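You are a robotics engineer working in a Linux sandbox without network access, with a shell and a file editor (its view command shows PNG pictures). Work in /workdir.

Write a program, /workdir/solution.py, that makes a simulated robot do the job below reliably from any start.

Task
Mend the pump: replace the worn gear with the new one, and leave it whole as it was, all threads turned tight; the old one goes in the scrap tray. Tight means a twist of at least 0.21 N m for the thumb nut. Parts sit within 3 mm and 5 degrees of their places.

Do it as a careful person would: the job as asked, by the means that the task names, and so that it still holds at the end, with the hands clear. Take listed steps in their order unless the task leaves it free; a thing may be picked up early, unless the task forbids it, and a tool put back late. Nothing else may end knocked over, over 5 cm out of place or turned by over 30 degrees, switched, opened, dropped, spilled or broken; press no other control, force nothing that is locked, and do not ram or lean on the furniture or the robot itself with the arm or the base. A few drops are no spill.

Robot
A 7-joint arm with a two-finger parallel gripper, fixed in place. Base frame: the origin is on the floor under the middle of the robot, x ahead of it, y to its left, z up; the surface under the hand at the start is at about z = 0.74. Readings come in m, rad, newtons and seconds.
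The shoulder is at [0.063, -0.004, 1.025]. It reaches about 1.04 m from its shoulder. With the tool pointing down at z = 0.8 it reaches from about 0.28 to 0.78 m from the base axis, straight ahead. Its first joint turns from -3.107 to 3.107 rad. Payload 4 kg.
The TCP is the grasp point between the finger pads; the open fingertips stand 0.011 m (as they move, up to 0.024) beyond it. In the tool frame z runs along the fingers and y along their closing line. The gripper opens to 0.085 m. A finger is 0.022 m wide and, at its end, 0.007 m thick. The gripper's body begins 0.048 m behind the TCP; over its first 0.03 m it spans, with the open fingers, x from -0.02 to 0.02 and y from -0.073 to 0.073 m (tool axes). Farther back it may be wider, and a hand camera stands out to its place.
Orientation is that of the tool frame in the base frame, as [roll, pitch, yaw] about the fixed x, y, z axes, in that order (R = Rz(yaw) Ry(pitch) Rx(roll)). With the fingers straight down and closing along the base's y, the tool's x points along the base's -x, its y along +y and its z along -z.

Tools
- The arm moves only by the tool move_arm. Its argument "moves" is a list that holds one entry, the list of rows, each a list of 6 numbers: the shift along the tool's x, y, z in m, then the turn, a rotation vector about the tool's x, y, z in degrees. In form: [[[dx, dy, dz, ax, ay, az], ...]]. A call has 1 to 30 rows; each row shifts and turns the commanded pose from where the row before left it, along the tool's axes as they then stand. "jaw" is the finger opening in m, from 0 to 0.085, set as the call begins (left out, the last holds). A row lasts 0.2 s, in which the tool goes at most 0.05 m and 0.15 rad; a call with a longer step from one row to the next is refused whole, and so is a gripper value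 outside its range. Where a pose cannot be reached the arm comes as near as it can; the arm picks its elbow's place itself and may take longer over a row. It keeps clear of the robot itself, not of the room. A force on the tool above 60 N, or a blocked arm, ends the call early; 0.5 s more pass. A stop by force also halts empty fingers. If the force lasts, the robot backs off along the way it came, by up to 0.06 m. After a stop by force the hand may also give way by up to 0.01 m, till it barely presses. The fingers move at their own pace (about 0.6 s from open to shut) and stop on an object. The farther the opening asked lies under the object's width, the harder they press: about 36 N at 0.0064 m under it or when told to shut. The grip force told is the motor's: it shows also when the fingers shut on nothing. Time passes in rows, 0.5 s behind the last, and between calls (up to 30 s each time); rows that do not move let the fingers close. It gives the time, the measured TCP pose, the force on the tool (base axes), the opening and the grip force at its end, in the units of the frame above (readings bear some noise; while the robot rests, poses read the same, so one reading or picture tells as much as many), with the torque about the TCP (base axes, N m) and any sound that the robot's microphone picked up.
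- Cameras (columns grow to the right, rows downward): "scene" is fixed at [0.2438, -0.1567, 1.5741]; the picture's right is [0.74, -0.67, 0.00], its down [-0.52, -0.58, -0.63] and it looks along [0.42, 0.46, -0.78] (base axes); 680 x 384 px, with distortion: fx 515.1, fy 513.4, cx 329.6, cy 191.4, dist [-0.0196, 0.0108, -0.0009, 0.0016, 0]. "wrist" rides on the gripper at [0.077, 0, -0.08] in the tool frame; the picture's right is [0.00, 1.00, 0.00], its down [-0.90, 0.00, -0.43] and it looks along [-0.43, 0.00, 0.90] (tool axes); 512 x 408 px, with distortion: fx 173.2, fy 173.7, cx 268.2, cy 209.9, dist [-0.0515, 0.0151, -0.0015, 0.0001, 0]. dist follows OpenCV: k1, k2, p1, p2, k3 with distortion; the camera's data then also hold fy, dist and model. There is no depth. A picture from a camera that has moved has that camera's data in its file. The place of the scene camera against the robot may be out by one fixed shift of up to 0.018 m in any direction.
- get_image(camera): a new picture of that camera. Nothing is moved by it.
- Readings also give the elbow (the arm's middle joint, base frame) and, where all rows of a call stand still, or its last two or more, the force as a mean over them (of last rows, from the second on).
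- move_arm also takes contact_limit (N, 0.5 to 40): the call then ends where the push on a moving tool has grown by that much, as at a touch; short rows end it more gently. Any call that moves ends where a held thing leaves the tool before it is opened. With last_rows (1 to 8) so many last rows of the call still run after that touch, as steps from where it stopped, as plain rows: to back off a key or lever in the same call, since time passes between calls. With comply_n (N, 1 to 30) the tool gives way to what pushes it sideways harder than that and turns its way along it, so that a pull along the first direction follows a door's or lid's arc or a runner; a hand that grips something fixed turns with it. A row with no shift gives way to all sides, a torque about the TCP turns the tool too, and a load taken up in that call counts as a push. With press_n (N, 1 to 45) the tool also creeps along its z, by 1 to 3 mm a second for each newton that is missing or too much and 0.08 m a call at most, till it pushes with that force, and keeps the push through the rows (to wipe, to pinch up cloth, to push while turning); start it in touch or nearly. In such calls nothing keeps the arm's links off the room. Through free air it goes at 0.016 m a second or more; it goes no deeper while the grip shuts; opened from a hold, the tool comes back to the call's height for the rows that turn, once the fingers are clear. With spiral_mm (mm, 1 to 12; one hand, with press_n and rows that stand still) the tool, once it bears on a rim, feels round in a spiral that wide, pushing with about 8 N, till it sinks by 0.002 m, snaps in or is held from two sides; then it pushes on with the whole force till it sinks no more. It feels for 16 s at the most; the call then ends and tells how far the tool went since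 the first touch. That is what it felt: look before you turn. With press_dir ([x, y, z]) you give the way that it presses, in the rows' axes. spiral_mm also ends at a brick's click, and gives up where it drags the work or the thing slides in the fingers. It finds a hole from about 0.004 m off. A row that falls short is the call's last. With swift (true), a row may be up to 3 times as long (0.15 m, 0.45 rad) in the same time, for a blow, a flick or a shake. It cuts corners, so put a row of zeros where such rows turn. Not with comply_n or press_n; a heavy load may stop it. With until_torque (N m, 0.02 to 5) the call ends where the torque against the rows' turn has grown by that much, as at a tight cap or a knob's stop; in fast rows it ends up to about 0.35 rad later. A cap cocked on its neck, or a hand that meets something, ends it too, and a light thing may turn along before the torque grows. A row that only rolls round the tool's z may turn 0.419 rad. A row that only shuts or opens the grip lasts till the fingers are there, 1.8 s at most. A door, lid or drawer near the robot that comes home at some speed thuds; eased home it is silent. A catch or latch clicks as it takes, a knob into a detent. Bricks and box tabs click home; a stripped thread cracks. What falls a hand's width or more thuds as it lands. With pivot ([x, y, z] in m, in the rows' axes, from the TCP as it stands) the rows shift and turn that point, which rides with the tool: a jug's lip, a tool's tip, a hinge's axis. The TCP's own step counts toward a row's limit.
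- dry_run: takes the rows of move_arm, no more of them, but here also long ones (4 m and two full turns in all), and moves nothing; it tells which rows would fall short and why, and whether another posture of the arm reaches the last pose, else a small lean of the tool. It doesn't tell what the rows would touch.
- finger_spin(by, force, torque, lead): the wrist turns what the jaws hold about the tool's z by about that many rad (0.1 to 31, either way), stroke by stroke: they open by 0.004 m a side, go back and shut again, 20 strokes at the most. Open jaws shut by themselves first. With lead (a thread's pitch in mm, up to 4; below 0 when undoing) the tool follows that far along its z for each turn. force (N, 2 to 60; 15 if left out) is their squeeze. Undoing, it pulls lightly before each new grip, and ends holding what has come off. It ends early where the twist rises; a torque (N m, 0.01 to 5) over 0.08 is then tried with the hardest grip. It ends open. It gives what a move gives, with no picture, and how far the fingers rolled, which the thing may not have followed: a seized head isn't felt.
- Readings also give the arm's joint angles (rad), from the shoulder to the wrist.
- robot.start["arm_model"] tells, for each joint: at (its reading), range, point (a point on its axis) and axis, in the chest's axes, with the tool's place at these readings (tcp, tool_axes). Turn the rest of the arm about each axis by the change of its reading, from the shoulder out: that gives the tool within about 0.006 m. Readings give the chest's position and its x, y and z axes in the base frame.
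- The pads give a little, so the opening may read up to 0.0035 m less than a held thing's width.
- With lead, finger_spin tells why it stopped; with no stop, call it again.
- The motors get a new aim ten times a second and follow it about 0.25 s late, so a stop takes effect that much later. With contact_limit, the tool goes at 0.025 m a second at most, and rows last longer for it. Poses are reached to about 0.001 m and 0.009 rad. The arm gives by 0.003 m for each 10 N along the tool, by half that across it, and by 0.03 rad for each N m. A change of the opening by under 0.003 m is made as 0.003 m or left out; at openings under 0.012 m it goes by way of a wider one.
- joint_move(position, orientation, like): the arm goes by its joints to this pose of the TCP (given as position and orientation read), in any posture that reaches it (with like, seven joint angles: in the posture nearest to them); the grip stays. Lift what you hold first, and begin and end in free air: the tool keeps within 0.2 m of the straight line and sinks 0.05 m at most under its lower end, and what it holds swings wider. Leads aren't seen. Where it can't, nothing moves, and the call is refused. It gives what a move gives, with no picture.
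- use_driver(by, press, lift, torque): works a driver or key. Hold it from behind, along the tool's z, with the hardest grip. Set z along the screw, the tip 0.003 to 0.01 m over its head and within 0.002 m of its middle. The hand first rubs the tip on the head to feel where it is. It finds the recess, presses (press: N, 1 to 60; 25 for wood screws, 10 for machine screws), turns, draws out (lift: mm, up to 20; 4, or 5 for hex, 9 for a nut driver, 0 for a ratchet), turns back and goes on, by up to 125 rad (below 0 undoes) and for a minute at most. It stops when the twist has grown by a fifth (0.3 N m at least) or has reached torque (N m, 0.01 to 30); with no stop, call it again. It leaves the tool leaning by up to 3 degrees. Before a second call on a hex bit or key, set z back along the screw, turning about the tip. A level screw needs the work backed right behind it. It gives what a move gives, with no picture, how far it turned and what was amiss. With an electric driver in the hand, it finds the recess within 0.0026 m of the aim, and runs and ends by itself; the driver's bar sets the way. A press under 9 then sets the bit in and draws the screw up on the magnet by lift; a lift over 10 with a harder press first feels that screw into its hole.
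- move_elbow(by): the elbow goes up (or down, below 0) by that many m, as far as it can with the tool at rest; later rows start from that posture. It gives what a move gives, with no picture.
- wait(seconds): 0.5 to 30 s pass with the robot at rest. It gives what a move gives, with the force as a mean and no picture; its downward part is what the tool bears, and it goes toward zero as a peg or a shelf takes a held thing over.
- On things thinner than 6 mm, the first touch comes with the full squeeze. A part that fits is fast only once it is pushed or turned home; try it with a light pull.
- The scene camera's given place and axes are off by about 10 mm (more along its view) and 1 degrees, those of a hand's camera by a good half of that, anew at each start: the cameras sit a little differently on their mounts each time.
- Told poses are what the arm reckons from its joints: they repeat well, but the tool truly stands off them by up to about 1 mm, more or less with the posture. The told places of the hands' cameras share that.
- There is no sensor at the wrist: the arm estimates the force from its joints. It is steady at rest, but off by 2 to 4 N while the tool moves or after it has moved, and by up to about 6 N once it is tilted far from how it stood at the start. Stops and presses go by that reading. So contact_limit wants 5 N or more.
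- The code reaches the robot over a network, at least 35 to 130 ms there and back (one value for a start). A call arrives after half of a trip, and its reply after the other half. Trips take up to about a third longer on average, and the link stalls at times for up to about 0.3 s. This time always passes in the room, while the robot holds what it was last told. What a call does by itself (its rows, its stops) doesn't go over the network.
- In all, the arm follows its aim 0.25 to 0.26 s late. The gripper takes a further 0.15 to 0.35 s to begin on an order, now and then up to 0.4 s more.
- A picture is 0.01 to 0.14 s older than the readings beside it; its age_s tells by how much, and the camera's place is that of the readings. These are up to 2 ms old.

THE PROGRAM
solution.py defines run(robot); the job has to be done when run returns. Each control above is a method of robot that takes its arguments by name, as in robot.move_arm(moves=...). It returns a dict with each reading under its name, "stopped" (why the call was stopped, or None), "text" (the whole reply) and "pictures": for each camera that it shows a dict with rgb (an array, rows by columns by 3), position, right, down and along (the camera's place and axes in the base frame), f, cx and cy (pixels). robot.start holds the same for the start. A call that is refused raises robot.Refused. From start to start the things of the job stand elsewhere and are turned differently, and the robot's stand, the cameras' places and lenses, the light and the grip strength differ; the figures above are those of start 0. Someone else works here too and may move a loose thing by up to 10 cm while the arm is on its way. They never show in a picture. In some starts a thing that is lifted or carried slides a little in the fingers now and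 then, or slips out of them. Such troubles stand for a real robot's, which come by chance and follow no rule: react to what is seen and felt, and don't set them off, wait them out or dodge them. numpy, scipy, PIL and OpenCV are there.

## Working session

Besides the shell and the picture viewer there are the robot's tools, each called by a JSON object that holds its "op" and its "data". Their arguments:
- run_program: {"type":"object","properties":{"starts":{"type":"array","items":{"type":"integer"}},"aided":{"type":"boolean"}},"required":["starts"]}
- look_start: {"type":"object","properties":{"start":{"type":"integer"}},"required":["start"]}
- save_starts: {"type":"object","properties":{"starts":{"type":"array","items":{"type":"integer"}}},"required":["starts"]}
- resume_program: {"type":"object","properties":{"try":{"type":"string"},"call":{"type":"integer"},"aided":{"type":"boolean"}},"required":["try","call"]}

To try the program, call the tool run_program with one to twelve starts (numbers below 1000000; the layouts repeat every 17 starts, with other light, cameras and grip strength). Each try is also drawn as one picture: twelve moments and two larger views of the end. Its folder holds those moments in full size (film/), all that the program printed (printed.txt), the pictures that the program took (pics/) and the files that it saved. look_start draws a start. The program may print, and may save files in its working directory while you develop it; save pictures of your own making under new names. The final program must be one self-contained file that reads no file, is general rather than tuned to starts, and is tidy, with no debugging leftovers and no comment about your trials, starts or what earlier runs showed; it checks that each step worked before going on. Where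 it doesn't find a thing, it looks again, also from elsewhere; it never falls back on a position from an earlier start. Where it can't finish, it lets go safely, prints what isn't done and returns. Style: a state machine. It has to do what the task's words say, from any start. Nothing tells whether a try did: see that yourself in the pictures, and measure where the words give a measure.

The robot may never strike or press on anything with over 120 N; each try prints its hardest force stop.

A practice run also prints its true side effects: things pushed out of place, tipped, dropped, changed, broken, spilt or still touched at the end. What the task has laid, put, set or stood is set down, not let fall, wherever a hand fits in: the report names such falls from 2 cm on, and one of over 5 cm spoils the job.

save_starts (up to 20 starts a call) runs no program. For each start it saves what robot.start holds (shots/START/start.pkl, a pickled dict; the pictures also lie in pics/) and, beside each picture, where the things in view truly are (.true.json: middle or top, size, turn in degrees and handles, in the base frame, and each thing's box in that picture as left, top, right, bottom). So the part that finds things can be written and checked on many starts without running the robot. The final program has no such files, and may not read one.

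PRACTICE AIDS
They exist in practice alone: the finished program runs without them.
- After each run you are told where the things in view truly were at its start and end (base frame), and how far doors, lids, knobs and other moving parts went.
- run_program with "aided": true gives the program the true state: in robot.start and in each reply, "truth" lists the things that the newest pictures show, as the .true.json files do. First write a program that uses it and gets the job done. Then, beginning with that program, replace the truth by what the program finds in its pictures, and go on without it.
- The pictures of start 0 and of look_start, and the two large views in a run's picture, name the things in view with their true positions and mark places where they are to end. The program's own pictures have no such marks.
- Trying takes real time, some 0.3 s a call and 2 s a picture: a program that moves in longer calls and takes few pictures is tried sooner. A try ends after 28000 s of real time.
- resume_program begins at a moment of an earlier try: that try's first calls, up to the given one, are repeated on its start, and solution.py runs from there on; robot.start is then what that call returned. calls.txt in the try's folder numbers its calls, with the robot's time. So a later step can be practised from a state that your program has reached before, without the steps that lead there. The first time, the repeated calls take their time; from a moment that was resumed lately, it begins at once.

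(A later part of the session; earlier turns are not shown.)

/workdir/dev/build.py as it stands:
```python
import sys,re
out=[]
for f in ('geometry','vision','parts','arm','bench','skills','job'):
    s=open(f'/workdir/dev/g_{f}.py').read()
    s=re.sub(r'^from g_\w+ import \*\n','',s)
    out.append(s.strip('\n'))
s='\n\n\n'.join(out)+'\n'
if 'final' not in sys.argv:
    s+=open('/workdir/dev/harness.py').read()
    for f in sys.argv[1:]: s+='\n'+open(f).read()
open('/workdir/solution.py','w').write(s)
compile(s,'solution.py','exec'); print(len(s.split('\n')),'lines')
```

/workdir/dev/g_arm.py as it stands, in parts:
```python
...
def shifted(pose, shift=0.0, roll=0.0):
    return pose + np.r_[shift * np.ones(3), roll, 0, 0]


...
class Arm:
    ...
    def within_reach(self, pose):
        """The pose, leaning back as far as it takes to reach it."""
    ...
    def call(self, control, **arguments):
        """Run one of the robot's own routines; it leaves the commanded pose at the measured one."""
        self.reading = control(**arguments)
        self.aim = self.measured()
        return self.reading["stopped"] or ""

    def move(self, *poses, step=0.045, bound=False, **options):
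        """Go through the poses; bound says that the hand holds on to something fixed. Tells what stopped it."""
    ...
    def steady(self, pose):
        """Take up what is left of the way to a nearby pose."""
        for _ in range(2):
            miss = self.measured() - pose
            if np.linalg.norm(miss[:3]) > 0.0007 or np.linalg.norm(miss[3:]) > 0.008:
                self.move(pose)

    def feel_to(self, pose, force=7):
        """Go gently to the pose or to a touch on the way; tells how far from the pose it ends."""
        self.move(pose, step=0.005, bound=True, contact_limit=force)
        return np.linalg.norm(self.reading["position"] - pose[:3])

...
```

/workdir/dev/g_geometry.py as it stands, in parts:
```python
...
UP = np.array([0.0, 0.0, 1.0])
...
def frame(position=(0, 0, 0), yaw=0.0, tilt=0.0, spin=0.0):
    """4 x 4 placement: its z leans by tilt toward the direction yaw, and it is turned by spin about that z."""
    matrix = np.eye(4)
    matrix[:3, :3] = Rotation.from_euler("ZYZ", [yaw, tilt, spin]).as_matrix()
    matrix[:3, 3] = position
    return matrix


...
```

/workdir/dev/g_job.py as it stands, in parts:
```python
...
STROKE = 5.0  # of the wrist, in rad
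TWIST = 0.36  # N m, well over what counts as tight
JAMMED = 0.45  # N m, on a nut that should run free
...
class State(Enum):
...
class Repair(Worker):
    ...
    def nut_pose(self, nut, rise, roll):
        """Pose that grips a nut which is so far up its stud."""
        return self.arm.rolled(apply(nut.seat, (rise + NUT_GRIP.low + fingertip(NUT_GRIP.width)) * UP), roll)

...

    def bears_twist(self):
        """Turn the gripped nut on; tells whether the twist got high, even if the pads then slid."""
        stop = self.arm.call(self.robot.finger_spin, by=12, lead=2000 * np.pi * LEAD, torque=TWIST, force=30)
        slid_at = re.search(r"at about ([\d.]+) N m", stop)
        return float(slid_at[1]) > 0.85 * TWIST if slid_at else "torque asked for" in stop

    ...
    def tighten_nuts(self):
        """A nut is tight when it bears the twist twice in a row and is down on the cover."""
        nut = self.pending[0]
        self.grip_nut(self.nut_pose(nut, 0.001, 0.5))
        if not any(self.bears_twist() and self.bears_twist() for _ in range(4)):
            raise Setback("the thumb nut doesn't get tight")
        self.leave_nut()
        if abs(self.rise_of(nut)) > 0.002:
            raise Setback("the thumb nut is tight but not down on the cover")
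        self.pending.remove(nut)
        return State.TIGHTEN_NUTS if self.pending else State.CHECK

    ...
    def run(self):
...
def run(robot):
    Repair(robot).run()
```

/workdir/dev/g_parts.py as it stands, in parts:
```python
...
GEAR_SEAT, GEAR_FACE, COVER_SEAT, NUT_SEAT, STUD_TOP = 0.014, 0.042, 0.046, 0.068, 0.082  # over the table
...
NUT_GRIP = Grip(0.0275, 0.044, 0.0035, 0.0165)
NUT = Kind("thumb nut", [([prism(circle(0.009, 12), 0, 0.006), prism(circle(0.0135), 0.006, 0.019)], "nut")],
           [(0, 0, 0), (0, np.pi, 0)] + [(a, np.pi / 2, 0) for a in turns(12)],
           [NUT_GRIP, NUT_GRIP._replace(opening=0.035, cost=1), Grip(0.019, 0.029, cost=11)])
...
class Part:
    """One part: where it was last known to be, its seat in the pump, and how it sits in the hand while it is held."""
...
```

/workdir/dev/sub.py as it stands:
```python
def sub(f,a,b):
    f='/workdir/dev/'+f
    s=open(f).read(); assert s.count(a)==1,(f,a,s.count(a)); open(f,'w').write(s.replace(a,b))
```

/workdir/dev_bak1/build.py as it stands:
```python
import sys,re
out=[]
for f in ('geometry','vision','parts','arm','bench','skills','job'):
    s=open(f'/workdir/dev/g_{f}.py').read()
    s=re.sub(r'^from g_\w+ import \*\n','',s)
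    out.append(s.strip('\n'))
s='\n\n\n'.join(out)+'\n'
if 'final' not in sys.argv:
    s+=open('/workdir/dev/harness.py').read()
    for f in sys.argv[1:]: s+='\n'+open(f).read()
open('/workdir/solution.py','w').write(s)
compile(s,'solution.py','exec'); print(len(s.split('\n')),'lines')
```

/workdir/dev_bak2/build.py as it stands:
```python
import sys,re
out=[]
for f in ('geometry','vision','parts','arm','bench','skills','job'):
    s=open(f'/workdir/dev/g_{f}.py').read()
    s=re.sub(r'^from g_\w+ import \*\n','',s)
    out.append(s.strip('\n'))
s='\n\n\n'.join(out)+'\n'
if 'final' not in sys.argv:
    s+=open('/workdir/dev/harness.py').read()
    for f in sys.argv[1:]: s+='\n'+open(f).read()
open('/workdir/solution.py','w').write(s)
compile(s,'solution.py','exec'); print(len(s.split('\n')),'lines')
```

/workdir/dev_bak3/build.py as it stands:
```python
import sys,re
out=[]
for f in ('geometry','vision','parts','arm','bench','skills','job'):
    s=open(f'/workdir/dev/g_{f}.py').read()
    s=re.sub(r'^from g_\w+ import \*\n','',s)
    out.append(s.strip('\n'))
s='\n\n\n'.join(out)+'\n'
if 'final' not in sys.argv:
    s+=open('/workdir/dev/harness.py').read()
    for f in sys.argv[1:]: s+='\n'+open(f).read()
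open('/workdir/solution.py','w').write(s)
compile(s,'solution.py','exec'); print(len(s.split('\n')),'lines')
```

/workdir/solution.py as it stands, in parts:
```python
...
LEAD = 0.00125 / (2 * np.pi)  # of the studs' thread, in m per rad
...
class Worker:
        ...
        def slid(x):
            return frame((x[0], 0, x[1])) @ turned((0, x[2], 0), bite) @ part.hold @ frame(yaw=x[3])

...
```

View /workdir/runs/029_start109/film.png

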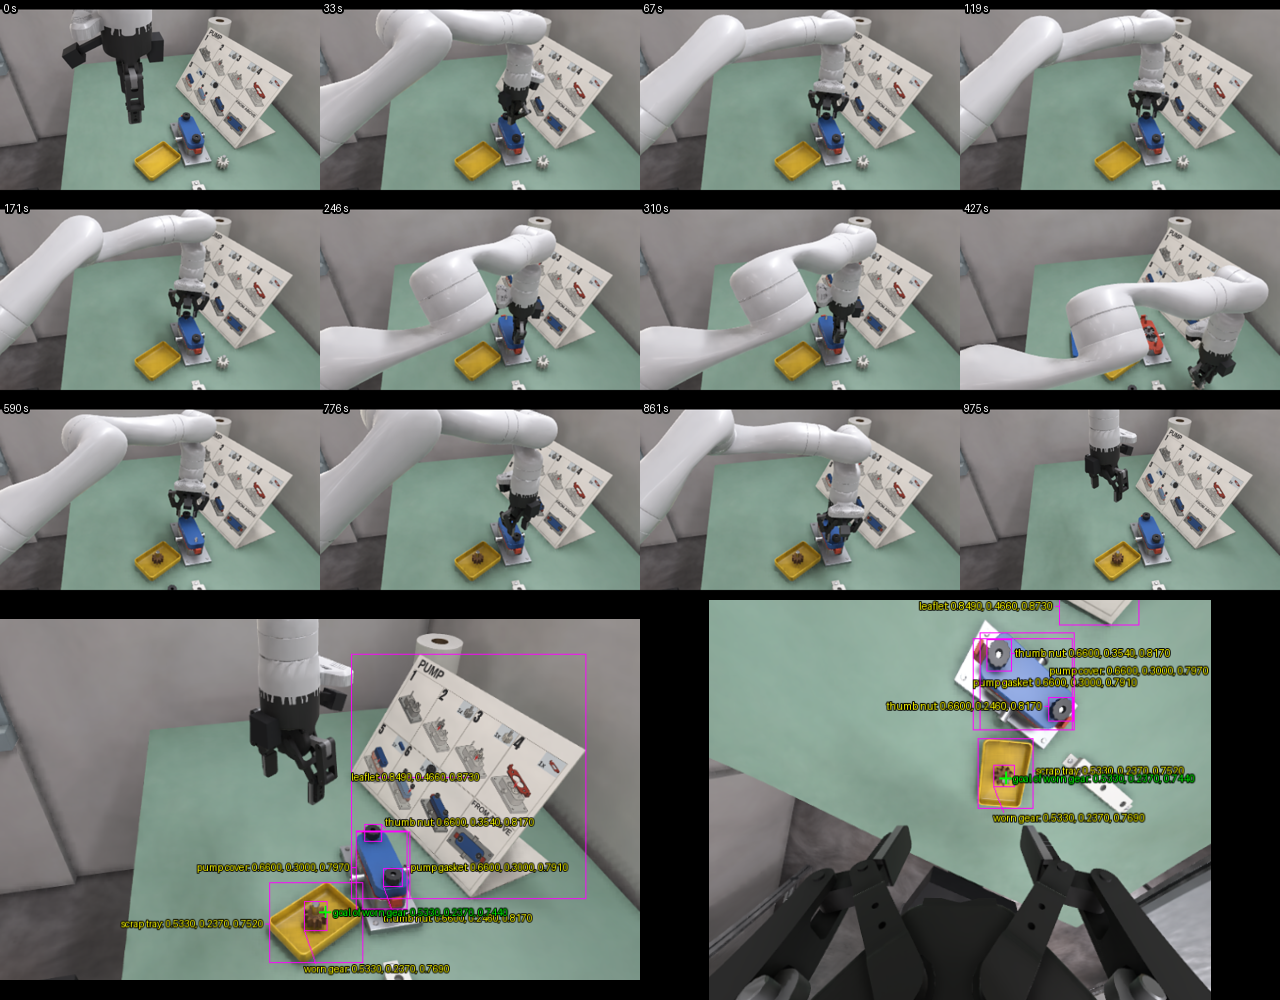

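```bash
cd /workdir; cat dev/m_torque.py; grep -h "finger_spin\|fing " runs/028_start9/log.txt runs/028_start15/log.txt | cut -c1-330; for r in runs/029_*; do echo $r $(grep finger_spin $r/calls.txt | awk '{print $1":"$2}') $(tail -1 $r/calls.txt); done; ls runs | grep -E "^02[45]"
```

```text
def MODE(job):
    job.find_pump(); job.survey(); arm=job.arm
    def truth(tag):
        r=job.robot.get_image(camera='wrist')
        log('RES',tag,[(t['centre'][2],t['yaw']) for t in r['truth'] if t['name']=='thumb nut'])
    for nut,seq in zip(job.nuts,((0.21,0.3,0.4,0.5,0.7,1.2),(0.33,0.33,0.4,0.4))):
        job.grip_nut(job.nut_pose(nut,0,0)); log('RES grip',arm.reading['gripper_force']); job.stroke(2.0); job.leave_nut()
        job.grip_nut(job.nut_pose(nut,0.001,0.5))
        for tq in seq:
            stop=arm.call(job.robot.finger_spin,by=12,lead=1.25,torque=tq,force=30)
            truth(f"{tq} {arm.reading['fingers rolled']} {stop} {[l for l in arm.reading['text'].split(chr(10)) if 'crack' in l or 'sound' in l]}")
        job.leave_nut()
  [511] fing {'by': 12, 'lead': 1.25, 'torque': 0.36, 'force': 30} t=1105.2 p=[0.61   0.2461 0.8355] o=[3.138, 0.003, -0.508] q7=-0.81 q3=0.2 F=[0.3, 0.2, -2.7] Mz=-0.03 w=0.042 the twist at the wrist rose to the torque asked for fingers rolled: 2.234
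  [512] fing {'by': 12, 'lead': 1.25, 'torque': 0.36, 'force': 30} t=1117.0 p=[0.6101 0.2461 0.8353] o=[3.133, 0.005, -0.6] q7=-0.89 q3=0.2 F=[1.5, -0.7, -1.8] Mz=-0.12 w=0.0412 the twist at the wrist rose to the torque asked for fingers rolled: 0.035
  [522] fing {'by': 12, 'lead': 1.25, 'torque': 0.36, 'force': 30} t=1161.9 p=[0.6095 0.3544 0.8343] o=[3.138, 0.003, 0.107] q7=-0.45 q3=0.0 F=[1.0, -0.1, -1.1] Mz=-0.14 w=0.0412 the twist at the wrist rose to the torque asked for fingers rolled: 4.625
  [523] fing {'by': 12, 'lead': 1.25, 'torque': 0.36, 'force': 30} t=1173.7 p=[0.61   0.3544 0.8343] o=[3.14, 0.002, 0.058] q7=-0.49 q3=0.1 F=[0.0, -0.8, -2.2] Mz=-0.06 w=0.0412 the twist at the wrist rose to the torque asked for fingers rolled: 0.035
  [476] fing {'by': 12, 'lead': 1.25, 'torque': 0.36, 'force': 30} t=1053.2 p=[0.6099 0.1461 0.835 ] o=[-3.142, -0.003, -2.009] q7=-1.75 q3=0.9 F=[0.8, 1.0, 1.1] Mz=-0.21 w=0.042 the twist at the wrist rose to the torque asked for fingers rolled: 3.334
  [477] fing {'by': 12, 'lead': 1.25, 'torque': 0.36, 'force': 30} t=1065.4 p=[0.6101 0.1464 0.8351] o=[-3.139, -0.004, -2.126] q7=-1.86 q3=0.9 F=[0.1, 0.7, -0.7] Mz=-0.03 w=0.0409 the twist at the wrist rose to the torque asked for fingers rolled: 0.035
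  [488] fing {'by': 12, 'lead': 1.25, 'torque': 0.36, 'force': 30} t=1101.7 p=[0.6102 0.2536 0.8353] o=[-3.138, 0.002, -1.569] q7=-1.63 q3=0.7 F=[-0.6, 0.7, 1.2] Mz=-0.07 w=0.0409 the twist at the wrist rose to the torque asked for fingers rolled: 3.334
  [489] fing {'by': 12, 'lead': 1.25, 'torque': 0.36, 'force': 30} t=1113.8 p=[0.6102 0.2538 0.8353] o=[-3.138, 0.003, -1.628] q7=-1.69 q3=0.7 F=[-0.4, 0.9, 1.1] Mz=0.05 w=0.0409 the twist at the wrist rose to the torque asked for fingers rolled: 0.035
runs/029_start103 360:792.0 361:804.0 370:848.4 371:860.4 383 878.7 s move_arm
runs/029_start104 343:788.8 344:800.5 355:847.0 356:859.2 368 877.3 s move_arm
runs/029_start105 373:804.5 374:816.5 383:857.9 384:870.6 396 887.5 s move_arm
runs/029_start106 365:833.6 366:845.9 375:892.7 376:905.1 388 923.3 s move_arm
runs/029_start107 348:761.7 349:773.8 360:819.3 361:831.5 373 849.6 s move_arm
runs/029_start109 397:894.9 398:907.0 409:943.1 410:955.0 422 974.8 s move_arm
runs/029_start114 371:829.1 372:841.4 383:896.2 384:908.3 396 925.8 s move_arm
runs/029_start116 384:885.0 385:897.3 394:945.6 395:958.2 407 978.4 s move_arm
024_start0
024_start13
025_start1
025_start5
025_start6
025_start8
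```

```bash
cd /workdir/dev; cat > m_measure.py <<'E'
def MODE(job):
    arm, bench = job.arm, job.bench
    def nuts():
        r = job.robot.get_image(camera='wrist')
        return [t for t in r['truth'] if t['name'] == 'thumb nut']
    seen = nuts()
    for t0 in seen:
        c = np.array(t0['centre']); nut = Part(NUT, seat=frame([c[0], c[1], 0.74 + NUT_SEAT]))
        yaw = lambda: [t['yaw'] for t in nuts() if np.linalg.norm(np.array(t['centre']) - c) < 0.01]
        pose = job.nut_pose(nut, 0.001, 0.5)
        arm.move(arm.within_reach(shifted(pose, 0.08 * UP)), jaw=NUT_GRIP.opening)
        arm.move(shifted(pose, 0.03 * UP)); arm.steady(shifted(pose, 0.03 * UP)); arm.feel_to(pose, 8)
        out = [f"nut at {c}: yaw {yaw()}"]
        for tq in (0.21, 0.28, 0.45):
            stop = arm.call(job.robot.finger_spin, by=3, lead=1.25, torque=tq, force=30)
            out.append(f"{tq} N m -> {yaw()} ({stop[:60]})")
        print(' | '.join(out))
        arm.move(arm.within_reach(shifted(arm.aim, 0.08 * UP)), jaw=NUT_GRIP.opening)
E
python3 build.py m_measure.py
```

```text
1482 lines
```

{"op": "resume_program", "data": {"try": "029_start109", "call": 422, "aided": true}}

```text
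start 109: the program ran to its end; ended at 1066 s after 27 calls; force stops 0; side effects: none; picture: runs/030_start109/film.png
truly, at the start (base frame, m): new gear middle [0.733, 0.184, 0.765], turned 123.0 degrees; pump gasket middle [0.66, 0.3, 0.791], turned -90.0 degrees; pump cover middle [0.66, 0.3, 0.797], turned -90.0 degrees; thumb nut middle [0.66, 0.354, 0.817], turned -90.0 degrees; thumb nut middle [0.66, 0.246, 0.817], turned -90.0 degrees; scrap tray top [0.533, 0.237, 0.744], turned -151.0 degrees; scrap tray middle [0.533, 0.237, 0.752], turned -151.0 degrees
truly, at the end (base frame, m): pump gasket middle [0.66, 0.3, 0.791], turned -90.0 degrees; pump cover middle [0.66, 0.3, 0.797], turned -90.0 degrees; thumb nut middle [0.66, 0.354, 0.817], turned 78.0 degrees; thumb nut middle [0.66, 0.246, 0.817], turned -103.0 degrees; worn gear middle [0.533, 0.237, 0.769], turned -72.0 degrees; scrap tray top [0.533, 0.237, 0.744], turned -151.0 degrees; scrap tray middle [0.533, 0.237, 0.752], turned -151.0 degrees; leaflet middle [0.849, 0.466, 0.873], turned -76.0 degrees
nut at [0.66  0.354 0.817]: yaw [79.0] | 0.21 N m -> [78.0] (the twist at the wrist rose to the torque asked for) | 0.28 N m -> [78.0] (the twist at the wrist rose to the torque asked for) | 0.45 N m -> [77.0] (the twist at the wrist rose to the torque asked for)
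nut at [0.66  0.246 0.817]: yaw [-97.0] | 0.21 N m -> [-88.0] (the twist at the wrist rose to the torque asked for) | 0.28 N m -> [-93.0] (the twist at the wrist rose to the torque asked for) | 0.45 N m -> [-103.0] (the twist at the wrist rose to the torque asked for)
```

{"op": "resume_program", "data": {"try": "029_start103", "call": 383, "aided": true}}

```text
start 103: the program ran to its end; ended at 968 s after 25 calls; force stops 0; side effects: none; picture: runs/031_start103/film.png
truly, at the start (base frame, m): new gear middle [0.48, -0.002, 0.765], turned 180.0 degrees; pump gasket middle [0.61, 0.2, 0.791], turned -90.0 degrees; pump cover middle [0.61, 0.2, 0.797], turned -90.0 degrees; thumb nut middle [0.61, 0.254, 0.817], turned -90.0 degrees; thumb nut middle [0.61, 0.146, 0.817], turned -90.0 degrees; scrap tray top [0.7, -0.04, 0.744], turned -90.0 degrees
truly, at the end (base frame, m): pump gasket middle [0.61, 0.2, 0.791], turned -90.0 degrees; pump cover middle [0.61, 0.2, 0.797], turned -90.0 degrees; thumb nut middle [0.61, 0.254, 0.817], turned 75.0 degrees; thumb nut middle [0.61, 0.146, 0.817], turned 18.0 degrees; worn gear middle [0.701, -0.04, 0.769], turned -72.0 degrees; scrap tray top [0.7, -0.04, 0.744], turned -90.0 degrees; scrap tray middle [0.7, -0.04, 0.752], turned -90.0 degrees; leaflet middle [0.779, 0.353, 0.873], turned -84.0 degrees
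nut at [0.61  0.254 0.817]: yaw [85.0] | 0.21 N m -> [91.0] (the twist at the wrist rose to the torque asked for) | 0.28 N m -> [87.0] (the twist at the wrist rose to the torque asked for) | 0.45 N m -> [75.0] (the twist at the wrist rose to the torque asked for)
nut at [0.61  0.146 0.817]: yaw [23.0] | 0.21 N m -> [25.0] (the twist at the wrist rose to the torque asked for) | 0.28 N m -> [22.0] (the twist at the wrist rose to the torque asked for) | 0.45 N m -> [18.0] (the twist at the wrist rose to the torque asked for)
```

{"op": "resume_program", "data": {"try": "029_start114", "call": 396, "aided": true}}

```text
start 114: the program ran to its end; ended at 1016 s after 26 calls; force stops 0; side effects: none; picture: runs/032_start114/film.png
truly, at the start (base frame, m): new gear middle [0.2, -0.469, 0.765], turned 53.0 degrees; pump gasket middle [0.35, -0.61, 0.791], turned 180.0 degrees; pump cover middle [0.35, -0.61, 0.797], turned 180.0 degrees; thumb nut middle [0.404, -0.61, 0.817], turned -180.0 degrees; thumb nut middle [0.296, -0.61, 0.817], turned -180.0 degrees; scrap tray top [0.182, -0.681, 0.744], turned 16.0 degrees; scrap tray middle [0.182, -0.681, 0.752], turned 16.0 degrees
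truly, at the end (base frame, m): pump gasket middle [0.349, -0.61, 0.791], turned -180.0 degrees; pump cover middle [0.35, -0.61, 0.797], turned 180.0 degrees; thumb nut middle [0.404, -0.61, 0.817], turned -23.0 degrees; thumb nut middle [0.296, -0.61, 0.817], turned -4.0 degrees; worn gear middle [0.182, -0.68, 0.769], turned -162.0 degrees; scrap tray top [0.182, -0.681, 0.744], turned 17.0 degrees; scrap tray middle [0.182, -0.681, 0.752], turned 17.0 degrees; leaflet middle [0.508, -0.845, 0.873], turned 175.0 degrees
nut at [ 0.404 -0.61   0.817]: yaw [-22.0] | 0.21 N m -> [-22.0] (the twist at the wrist rose to the torque asked for) | 0.28 N m -> [-22.0] (the twist at the wrist rose to the torque asked for) | 0.45 N m -> [-23.0] (the twist at the wrist rose to the torque asked for)
nut at [ 0.296 -0.61   0.817]: yaw [-1.0] | 0.21 N m -> [1.0] (the twist at the wrist rose to the torque asked for) | 0.28 N m -> [0.0] (the twist at the wrist rose to the torque asked for) | 0.45 N m -> [-4.0] (the twist at the wrist rose to the torque asked for)
```

{"op": "resume_program", "data": {"try": "029_start105", "call": 396, "aided": true}}

```text
start 105: the program ran to its end; ended at 981 s after 24 calls; force stops 0; side effects: none; picture: runs/033_start105/film.png
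truly, at the start (base frame, m): new gear middle [0.621, -0.039, 0.764], turned -160.0 degrees; pump gasket middle [0.61, 0.2, 0.791], turned -90.0 degrees; pump cover middle [0.61, 0.2, 0.797], turned -90.0 degrees; thumb nut middle [0.61, 0.254, 0.817], turned -90.0 degrees; thumb nut middle [0.61, 0.146, 0.817], turned -90.0 degrees; scrap tray top [0.7, -0.04, 0.744], turned -90.0 degrees
truly, at the end (base frame, m): pump gasket middle [0.61, 0.2, 0.791], turned -91.0 degrees; pump cover middle [0.61, 0.2, 0.797], turned -90.0 degrees; thumb nut middle [0.61, 0.254, 0.817], turned 70.0 degrees; thumb nut middle [0.61, 0.146, 0.817], turned -142.0 degrees; worn gear middle [0.699, -0.038, 0.769], turned -72.0 degrees; scrap tray top [0.7, -0.04, 0.744], turned -90.0 degrees; scrap tray middle [0.7, -0.04, 0.752], turned -90.0 degrees; leaflet middle [0.879, 0.302, 0.873], turned -87.0 degrees
nut at [0.61  0.254 0.817]: yaw [80.0] | 0.21 N m -> [76.0] (the twist at the wrist rose to the torque asked for) | 0.28 N m -> [74.0] (the twist at the wrist rose to the torque asked for) | 0.45 N m -> [70.0] ()
nut at [0.61  0.146 0.817]: yaw [-131.0] | 0.21 N m -> [-125.0] (the twist at the wrist rose to the torque asked for) | 0.28 N m -> [-132.0] (the twist at the wrist rose to the torque asked for) | 0.45 N m -> [-142.0] (the twist at the wrist rose to the torque asked for)
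```

```bash
cd /workdir/dev; python3 - <<'E'
from sub import sub
sub('g_job.py','TWIST = 0.36  # N m, well over what counts as tight','TWISTS = (0.43, 0.39, 0.35, 0.31)  # N m, all well over what counts as tight; the lower ones are for pads that slide')
sub('g_job.py','''    def bears_twist(self):
        """Turn the gripped nut on; tells whether the twist got high, even if the pads then slid."""
        stop = self.arm.call(self.robot.finger_spin, by=12, lead=2000 * np.pi * LEAD, torque=TWIST, force=30)
''','''    def bears(self, twist):
        """Turn the gripped nut on; tells whether it took about that twist, even if the pads then slid."""
        stop = self.arm.call(self.robot.finger_spin, by=12, lead=2000 * np.pi * LEAD, torque=twist, force=30)
''')
sub('g_job.py','0.85 * TWIST if','0.85 * twist if')
sub('g_job.py','any(self.bears_twist() and self.bears_twist() for _ in range(4))','any(self.bears(twist) and self.bears(twist) for twist in TWISTS)')
E
grep -n "TWIST\|bears" g_job.py; python3 build.py final; awk 'length>120' ../solution.py; grep -c "harness\|truth\|pickle" ../solution.py; cp ../solution.py ../final_v2.py; python3 -c "print([(s,s%17) for s in (204,205,206,207,208,209,210,211,212,213,214,215,216,217,218,219,220)])"
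```

```text
5:TWISTS = (0.43, 0.39, 0.35, 0.31)  # N m, all well over what counts as tight; the lower ones are for pads that slide
160:    def bears(self, twist):
327:        """A nut is tight when it bears the twist twice in a row and is down on the cover."""
330:        if not any(self.bears(twist) and self.bears(twist) for twist in TWISTS):
1395 lines
0
[(204, 0), (205, 1), (206, 2), (207, 3), (208, 4), (209, 5), (210, 6), (211, 7), (212, 8), (213, 9), (214, 10), (215, 11), (216, 12), (217, 13), (218, 14), (219, 15), (220, 16)]
```

{"op": "run_program", "data": {"starts": [204,210,212,213,214,215,217,219,220,205,207,218]}}

```text
start 204: the program ran to its end; ended at 848 s after 381 calls; force stops 0; side effects: none; picture: runs/034_start204/film.png
truly, at the start (base frame, m): new gear middle [0.671, 0.121, 0.765], turned 166.0 degrees; pump gasket middle [0.61, 0.25, 0.791], turned -90.0 degrees; pump cover middle [0.61, 0.25, 0.797], turned -90.0 degrees; thumb nut middle [0.61, 0.304, 0.817], turned -90.0 degrees; thumb nut middle [0.61, 0.196, 0.817], turned -90.0 degrees; scrap tray top [0.7, 0.01, 0.744], turned -90.0 degrees; scrap tray middle [0.7, 0.01, 0.752], turned -90.0 degrees
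truly, at the end (base frame, m): pump gasket middle [0.61, 0.25, 0.791], turned -90.0 degrees; pump cover middle [0.61, 0.251, 0.797], turned -90.0 degrees; thumb nut middle [0.61, 0.304, 0.817], turned 71.0 degrees; thumb nut middle [0.61, 0.196, 0.817], turned -168.0 degrees; worn gear middle [0.699, 0.011, 0.769], turned -72.0 degrees; scrap tray top [0.7, 0.01, 0.744], turned -90.0 degrees; leaflet middle [0.808, 0.342, 0.873], turned -90.0 degrees; scrap tray middle [0.7, 0.01, 0.752], turned -90.0 degrees
The pump is mended and the worn gear lies in the scrap tray.

start 210: the program ran to its end; ended at 872 s after 374 calls; force stops 0; side effects: none; picture: runs/034_start210/film.png
truly, at the start (base frame, m): new gear middle [0.579, 0.245, 0.765], turned -39.0 degrees; pump gasket middle [0.66, 0.25, 0.791], turned -90.0 degrees; pump cover middle [0.66, 0.25, 0.797], turned -90.0 degrees; thumb nut middle [0.66, 0.304, 0.817], turned -90.0 degrees; thumb nut middle [0.66, 0.196, 0.817], turned -90.0 degrees; scrap tray top [0.724, 0.06, 0.744], turned 176.0 degrees; scrap tray middle [0.724, 0.06, 0.752], turned 176.0 degrees
truly, at the end (base frame, m): pump gasket middle [0.66, 0.25, 0.791], turned -90.0 degrees; pump cover middle [0.66, 0.25, 0.797], turned -90.0 degrees; thumb nut middle [0.66, 0.304, 0.817], turned 70.0 degrees; thumb nut middle [0.66, 0.196, 0.817], turned 136.0 degrees; worn gear middle [0.723, 0.06, 0.769], turned -72.0 degrees; scrap tray top [0.724, 0.06, 0.744], turned 176.0 degrees; scrap tray middle [0.724, 0.06, 0.752], turned 176.0 degrees; leaflet middle [0.892, 0.363, 0.873], turned -101.0 degrees
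The pump is mended and the worn gear lies in the scrap tray.

start 212: the program ran to its end; ended at 851 s after 383 calls; force stops 0; side effects: none; picture: runs/034_start212/film.png
truly, at the start (base frame, m): new gear middle [0.683, 0.104, 0.765], turned -10.0 degrees; pump gasket middle [0.61, 0.1, 0.791], turned -90.0 degrees; pump cover middle [0.61, 0.1, 0.797], turned -90.0 degrees; thumb nut middle [0.61, 0.154, 0.817], turned -90.0 degrees; thumb nut middle [0.61, 0.046, 0.817], turned -90.0 degrees; scrap tray top [0.687, -0.065, 0.744], turned -54.0 degrees
truly, at the end (base frame, m): pump gasket middle [0.61, 0.1, 0.791], turned -90.0 degrees; pump cover middle [0.61, 0.1, 0.797], turned -90.0 degrees; thumb nut middle [0.61, 0.154, 0.817], turned 76.0 degrees; thumb nut middle [0.61, 0.046, 0.817], turned 160.0 degrees; worn gear middle [0.688, -0.065, 0.769], turned -72.0 degrees; scrap tray top [0.687, -0.065, 0.744], turned -54.0 degrees; scrap tray middle [0.687, -0.065, 0.752], turned -54.0 degrees; leaflet middle [0.876, 0.174, 0.873], turned -90.0 degrees
The pump is mended and the worn gear lies in the scrap tray.

start 213: the program ran to its end; ended at 973 s after 423 calls; force stops 0; side effects: none; picture: runs/034_start213/film.png
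truly, at the start (base frame, m): new gear middle [0.703, 0.26, 0.765], turned 124.0 degrees; pump gasket middle [0.61, 0.3, 0.791], turned -90.0 degrees; pump cover middle [0.61, 0.3, 0.797], turned -90.0 degrees; thumb nut middle [0.61, 0.354, 0.817], turned -90.0 degrees; thumb nut middle [0.61, 0.246, 0.817], turned -90.0 degrees; scrap tray top [0.7, 0.06, 0.744], turned -90.0 degrees
truly, at the end (base frame, m): pump gasket middle [0.61, 0.3, 0.791], turned -90.0 degrees; pump cover middle [0.61, 0.301, 0.797], turned -90.0 degrees; thumb nut middle [0.61, 0.354, 0.817], turned 85.0 degrees; thumb nut middle [0.61, 0.246, 0.817], turned -167.0 degrees; worn gear middle [0.706, 0.061, 0.769], turned 79.0 degrees; scrap tray top [0.7, 0.06, 0.744], turned -90.0 degrees; scrap tray middle [0.7, 0.06, 0.752], turned -90.0 degrees; leaflet middle [0.867, 0.416, 0.873], turned -85.0 degrees
SCRAP_WORN_GEAR: the worn gear met something on the way down
While getting clear: the worn gear met something on the way down
While getting clear: the worn gear met something on the way down
While getting clear: the worn gear met something on the way down
While getting clear: the worn gear slipped out of the fingers
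The pump is mended and the worn gear lies in the scrap tray.

start 214: the program ran to its end; ended at 856 s after 374 calls; force stops 0; side effects: none; picture: runs/034_start214/film.png
truly, at the start (base frame, m): new gear middle [0.457, 0.24, 0.765], turned 146.0 degrees; pump gasket middle [0.61, 0.3, 0.791], turned -90.0 degrees; pump cover middle [0.61, 0.3, 0.797], turned -90.0 degrees; thumb nut middle [0.61, 0.354, 0.817], turned -90.0 degrees; thumb nut middle [0.61, 0.246, 0.817], turned -90.0 degrees; scrap tray top [0.486, 0.128, 0.744], turned -5.0 degrees; scrap tray middle [0.486, 0.128, 0.752], turned -5.0 degrees
truly, at the end (base frame, m): pump gasket middle [0.61, 0.3, 0.791], turned -90.0 degrees; pump cover middle [0.61, 0.301, 0.797], turned -90.0 degrees; thumb nut middle [0.61, 0.354, 0.817], turned 87.0 degrees; thumb nut middle [0.61, 0.246, 0.817], turned -139.0 degrees; worn gear middle [0.485, 0.128, 0.769], turned -72.0 degrees; scrap tray top [0.486, 0.128, 0.744], turned -5.0 degrees; scrap tray middle [0.486, 0.128, 0.752], turned -5.0 degrees
The pump is mended and the worn gear lies in the scrap tray.

start 215: the program ran to its end; ended at 948 s after 404 calls; force stops 0; side effects: none; picture: runs/034_start215/film.png
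truly, at the start (base frame, m): new gear middle [0.603, 0.218, 0.765], turned 126.0 degrees; pump gasket middle [0.61, 0.35, 0.791], turned -90.0 degrees; pump cover middle [0.61, 0.35, 0.797], turned -90.0 degrees; thumb nut middle [0.61, 0.404, 0.817], turned -90.0 degrees; thumb nut middle [0.61, 0.296, 0.817], turned -90.0 degrees; scrap tray top [0.484, 0.166, 0.744], turned 96.0 degrees; scrap tray middle [0.484, 0.166, 0.752], turned 96.0 degrees
truly, at the end (base frame, m): pump gasket middle [0.61, 0.35, 0.791], turned -90.0 degrees; pump cover middle [0.61, 0.351, 0.797], turned -90.0 degrees; thumb nut middle [0.61, 0.404, 0.817], turned 83.0 degrees; thumb nut middle [0.61, 0.296, 0.817], turned -128.0 degrees; worn gear middle [0.484, 0.167, 0.769], turned -66.0 degrees; scrap tray top [0.484, 0.166, 0.744], turned 96.0 degrees; scrap tray middle [0.484, 0.166, 0.752], turned 96.0 degrees; leaflet middle [0.819, 0.414, 0.873], turned -84.0 degrees
SCRAP_WORN_GEAR: the worn gear met something on the way down
While getting clear: the worn gear met something on the way down
While getting clear: the worn gear met something on the way down
While getting clear: the worn gear met something on the way down
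While getting clear: the worn gear met something on the way down
The pump is mended and the worn gear lies in the scrap tray.

start 217: the program ran to its end; ended at 915 s after 403 calls; force stops 0; side effects: none; picture: runs/034_start217/film.png
truly, at the start (base frame, m): new gear middle [0.539, 0.098, 0.764], turned 141.0 degrees; pump gasket middle [0.61, 0.3, 0.791], turned -90.0 degrees; pump cover middle [0.61, 0.3, 0.797], turned -90.0 degrees; thumb nut middle [0.61, 0.354, 0.817], turned -90.0 degrees; thumb nut middle [0.61, 0.246, 0.817], turned -90.0 degrees; scrap tray top [0.654, 0.06, 0.744], turned 81.0 degrees
truly, at the end (base frame, m): pump gasket middle [0.61, 0.3, 0.791], turned -90.0 degrees; pump cover middle [0.609, 0.301, 0.797], turned -90.0 degrees; thumb nut middle [0.61, 0.354, 0.817], turned 86.0 degrees; thumb nut middle [0.61, 0.246, 0.817], turned -168.0 degrees; worn gear middle [0.654, 0.061, 0.769], turned -72.0 degrees; scrap tray top [0.654, 0.06, 0.744], turned 81.0 degrees; scrap tray middle [0.654, 0.06, 0.752], turned 81.0 degrees; leaflet middle [0.816, 0.394, 0.873], turned -83.0 degrees
FIT_NEW_GEAR: the new gear slipped out of the fingers
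The pump is mended and the worn gear lies in the scrap tray.

start 219: the program ran to its end; ended at 879 s after 384 calls; force stops 0; side effects: none; picture: runs/034_start219/film.png
truly, at the start (base frame, m): new gear middle [0.538, 0.189, 0.765], turned -22.0 degrees; pump gasket middle [0.61, 0.2, 0.791], turned -90.0 degrees; pump cover middle [0.61, 0.2, 0.797], turned -90.0 degrees; thumb nut middle [0.61, 0.254, 0.817], turned -90.0 degrees; thumb nut middle [0.61, 0.146, 0.817], turned -90.0 degrees; scrap tray top [0.681, 0.039, 0.744], turned 67.0 degrees; scrap tray middle [0.681, 0.039, 0.752], turned 67.0 degrees
truly, at the end (base frame, m): pump gasket middle [0.61, 0.2, 0.791], turned -90.0 degrees; pump cover middle [0.609, 0.201, 0.797], turned -90.0 degrees; thumb nut middle [0.61, 0.254, 0.817], turned 65.0 degrees; thumb nut middle [0.61, 0.146, 0.817], turned -97.0 degrees; worn gear middle [0.682, 0.04, 0.769], turned -72.0 degrees; scrap tray top [0.681, 0.039, 0.744], turned 67.0 degrees; scrap tray middle [0.681, 0.039, 0.752], turned 67.0 degrees; leaflet middle [0.877, 0.227, 0.873], turned -95.0 degrees
The pump is mended and the worn gear lies in the scrap tray.

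start 220: the program ran to its end; ended at 893 s after 384 calls; force stops 0; side effects: none; picture: runs/034_start220/film.png
truly, at the start (base frame, m): new gear middle [0.69, 0.172, 0.765], turned 155.0 degrees; pump gasket middle [0.66, 0.3, 0.791], turned -90.0 degrees; pump cover middle [0.66, 0.3, 0.797], turned -90.0 degrees; thumb nut middle [0.66, 0.354, 0.817], turned -90.0 degrees; thumb nut middle [0.66, 0.246, 0.817], turned -90.0 degrees; scrap tray top [0.75, 0.06, 0.744], turned -90.0 degrees; scrap tray middle [0.75, 0.06, 0.752], turned -90.0 degrees
truly, at the end (base frame, m): pump gasket middle [0.66, 0.3, 0.791], turned -90.0 degrees; pump cover middle [0.66, 0.3, 0.797], turned -90.0 degrees; thumb nut middle [0.66, 0.354, 0.817], turned 88.0 degrees; thumb nut middle [0.66, 0.246, 0.817], turned -171.0 degrees; worn gear middle [0.75, 0.06, 0.769], turned -72.0 degrees; scrap tray top [0.75, 0.06, 0.744], turned -90.0 degrees; leaflet middle [0.859, 0.427, 0.873], turned -94.0 degrees; scrap tray middle [0.75, 0.06, 0.752], turned -90.0 degrees
FIT_NUTS: the fingers didn't get hold of the thumb nut
The pump is mended and the worn gear lies in the scrap tray.

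start 205: the program ran to its end; ended at 836 s after 374 calls; force stops 0; side effects: none; picture: runs/034_start205/film.png
truly, at the start (base frame, m): new gear middle [0.48, -0.002, 0.765], turned 180.0 degrees; pump gasket middle [0.61, 0.2, 0.791], turned -90.0 degrees; pump cover middle [0.61, 0.2, 0.797], turned -90.0 degrees; thumb nut middle [0.61, 0.254, 0.817], turned -90.0 degrees; thumb nut middle [0.61, 0.146, 0.817], turned -90.0 degrees; scrap tray top [0.7, -0.04, 0.744], turned -90.0 degrees
truly, at the end (base frame, m): pump gasket middle [0.609, 0.2, 0.791], turned -90.0 degrees; pump cover middle [0.61, 0.2, 0.797], turned -90.0 degrees; thumb nut middle [0.61, 0.254, 0.817], turned 71.0 degrees; thumb nut middle [0.61, 0.146, 0.817], turned 131.0 degrees; worn gear middle [0.7, -0.039, 0.769], turned -72.0 degrees; scrap tray top [0.7, -0.04, 0.744], turned -90.0 degrees; leaflet middle [0.779, 0.353, 0.873], turned -84.0 degrees; scrap tray middle [0.7, -0.04, 0.752], turned -90.0 degrees
The pump is mended and the worn gear lies in the scrap tray.

start 207: the program ran to its end; ended at 873 s after 384 calls; force stops 0; side effects: none; picture: runs/034_start207/film.png
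truly, at the start (base frame, m): new gear middle [0.621, -0.039, 0.764], turned -160.0 degrees; pump gasket middle [0.61, 0.2, 0.791], turned -90.0 degrees; pump cover middle [0.61, 0.2, 0.797], turned -90.0 degrees; thumb nut middle [0.61, 0.254, 0.817], turned -90.0 degrees; thumb nut middle [0.61, 0.146, 0.817], turned -90.0 degrees; scrap tray top [0.7, -0.04, 0.744], turned -90.0 degrees; scrap tray middle [0.7, -0.04, 0.752], turned -90.0 degrees
truly, at the end (base frame, m): pump gasket middle [0.61, 0.2, 0.791], turned -90.0 degrees; pump cover middle [0.61, 0.2, 0.797], turned -90.0 degrees; thumb nut middle [0.61, 0.254, 0.817], turned 72.0 degrees; thumb nut middle [0.61, 0.146, 0.817], turned 160.0 degrees; worn gear middle [0.699, -0.038, 0.769], turned -72.0 degrees; scrap tray top [0.7, -0.04, 0.744], turned -90.0 degrees; scrap tray middle [0.7, -0.04, 0.752], turned -90.0 degrees
The pump is mended and the worn gear lies in the scrap tray.

start 218: the program ran to its end; ended at 929 s after 411 calls; force stops 0; side effects: none; picture: runs/034_start218/film.png
truly, at the start (base frame, m): new gear middle [0.691, 0.08, 0.758], turned -59.0 degrees; pump gasket middle [0.66, 0.25, 0.791], turned -90.0 degrees; pump cover middle [0.66, 0.25, 0.797], turned -90.0 degrees; thumb nut middle [0.66, 0.304, 0.817], turned -90.0 degrees; thumb nut middle [0.66, 0.196, 0.817], turned -90.0 degrees; scrap tray top [0.751, 0.01, 0.744], turned -91.0 degrees
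truly, at the end (base frame, m): pump gasket middle [0.66, 0.25, 0.791], turned -90.0 degrees; pump cover middle [0.66, 0.25, 0.797], turned -90.0 degrees; thumb nut middle [0.66, 0.304, 0.817], turned 69.0 degrees; thumb nut middle [0.66, 0.196, 0.817], turned -106.0 degrees; worn gear middle [0.749, 0.014, 0.769], turned -73.0 degrees; scrap tray top [0.75, 0.013, 0.744], turned -92.0 degrees; leaflet middle [0.838, 0.311, 0.873], turned -89.0 degrees; scrap tray middle [0.75, 0.013, 0.752], turned -92.0 degrees
The pump is mended and the worn gear lies in the scrap tray.
```

```bash
cd /workdir/dev; cat > m_scrap.py <<'E'
def MODE(job):
    def stop(): return State.DONE
    job.fit_new_gear = stop
    job.run()
E
python3 build.py m_scrap.py; ls ../runs/034_start215/film ../runs/034_start215/pics | tr '\n' ' '
```

```text
1468 lines
../runs/034_start215/film: 00_0s.png 01_37s.png 02_71s.png 03_120s.png 04_170s.png 05_214s.png 06_299s.png 07_372s.png 08_516s.png 09_723s.png 10_807s.png 11_948s.png  ../runs/034_start215/pics: 000_scene.json 000_scene.png 000_wrist.json 000_wrist.png 001_scene.json 001_scene.png 005_wrist.json 005_wrist.png 007_wrist.json 007_wrist.png 010_wrist.json 010_wrist.png 012_wrist.json 012_wrist.png 014_wrist.json 014_wrist.png 017_wrist.json 017_wrist.png 019_wrist.json 019_wrist.png 021_wrist.json 021_wrist.png 024_wrist.json 024_wrist.png 026_wrist.json 026_wrist.png 187_wrist.json 187_wrist.png 195_wrist.json 195_wrist.png 215_wrist.json 215_wrist.png 217_wrist.json 217_wrist.png 219_wrist.json 219_wrist.png 221_wrist.json 221_wrist.png 223_wrist.json 223_wrist.png 225_wrist.json 225_wrist.png 228_wrist.json 228_wrist.png 234_wrist.json 234_wrist.png 239_wrist.json 239_wrist.png 242_wrist.json 242_wrist.png 244_wrist.json 244_wrist.png 246_wrist.json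 246_wrist.png 248_wrist.json 248_wrist.png 250_wrist.json 250_wrist.png 252_wrist.json 252_wrist.png 254_wrist.json 254_wrist.png 260_wrist.json 260_wrist.png 269_wrist.json 269_wrist.png 271_wrist.json 271_wrist.png 273_wrist.json 273_wrist.png 276_wrist.json 276_wrist.png 291_wrist.json 291_wrist.png 293_wrist.json 293_wrist.png 296_wrist.json 296_wrist.png 298_wrist.json 298_wrist.png 356_wrist.json 356_wrist.png 358_wrist.json 358_wrist.png 360_wrist.json 360_wrist.png 365_wrist.json 365_wrist.png 450_wrist.json 450_wrist.png 452_wrist.json 452_wrist.png 454_wrist.json 454_wrist.png 
```

View /workdir/runs/034_start215/film.png

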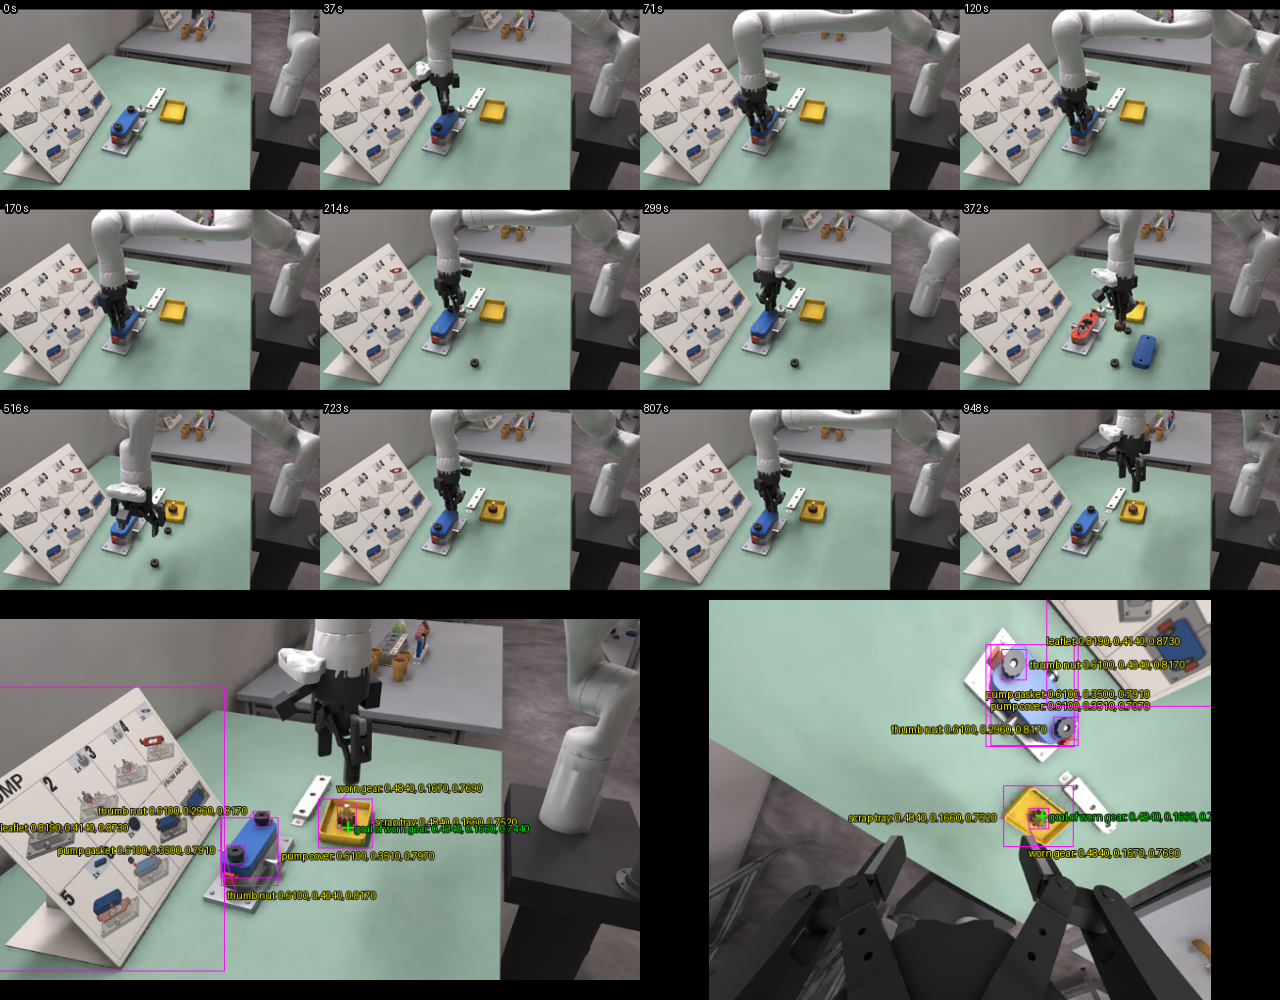

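{"op": "run_program", "data": {"starts": [213,215], "aided": true}}

```text
start 213: the program ran to its end; ended at 372 s after 182 calls; force stops 0; side effects: none; picture: runs/035_start213/film.png
truly, at the start (base frame, m): new gear middle [0.703, 0.26, 0.765], turned 124.0 degrees; pump gasket middle [0.61, 0.3, 0.791], turned -90.0 degrees; pump cover middle [0.61, 0.3, 0.797], turned -90.0 degrees; thumb nut middle [0.61, 0.354, 0.817], turned -90.0 degrees; thumb nut middle [0.61, 0.246, 0.817], turned -90.0 degrees; scrap tray top [0.7, 0.06, 0.744], turned -90.0 degrees
truly, at the end (base frame, m): steel gear middle [0.61, 0.317, 0.779], turned -90.0 degrees; new gear middle [0.703, 0.26, 0.765], turned 124.0 degrees; pump gasket middle [0.61, 0.3, 0.791], turned -90.0 degrees; pump cover middle [0.458, 0.301, 0.751], turned -90.0 degrees; thumb nut middle [0.49, 0.432, 0.749], turned -31.0 degrees; thumb nut middle [0.491, 0.171, 0.749], turned 40.0 degrees; worn gear middle [0.699, 0.061, 0.769], turned -72.0 degrees; scrap tray top [0.7, 0.06, 0.744], turned -90.0 degrees; scrap tray middle [0.7, 0.06, 0.752], turned -90.0 degrees; leaflet middle [0.867, 0.416, 0.873], turned -85.0 degrees
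The pump is mended and the worn gear lies in the scrap tray.

start 215: the program ran to its end; ended at 373 s after 177 calls; force stops 0; side effects: none; picture: runs/035_start215/film.png
truly, at the start (base frame, m): new gear middle [0.603, 0.218, 0.765], turned 126.0 degrees; pump gasket middle [0.61, 0.35, 0.791], turned -90.0 degrees; pump cover middle [0.61, 0.35, 0.797], turned -90.0 degrees; thumb nut middle [0.61, 0.404, 0.817], turned -90.0 degrees; thumb nut middle [0.61, 0.296, 0.817], turned -90.0 degrees; scrap tray top [0.484, 0.166, 0.744], turned 96.0 degrees; scrap tray middle [0.484, 0.166, 0.752], turned 96.0 degrees
truly, at the end (base frame, m): steel gear middle [0.61, 0.366, 0.779], turned -90.0 degrees; new gear middle [0.603, 0.218, 0.765], turned 126.0 degrees; pump gasket middle [0.61, 0.35, 0.791], turned -90.0 degrees; pump cover middle [0.389, 0.366, 0.751], turned -90.0 degrees; thumb nut middle [0.467, 0.454, 0.749], turned 41.0 degrees; thumb nut middle [0.474, 0.29, 0.749], turned 35.0 degrees; worn gear middle [0.481, 0.166, 0.769], turned -69.0 degrees; scrap tray top [0.484, 0.166, 0.744], turned 96.0 degrees; scrap tray middle [0.484, 0.166, 0.752], turned 96.0 degrees; leaflet middle [0.819, 0.414, 0.873], turned -84.0 degrees
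The pump is mended and the worn gear lies in the scrap tray.
```

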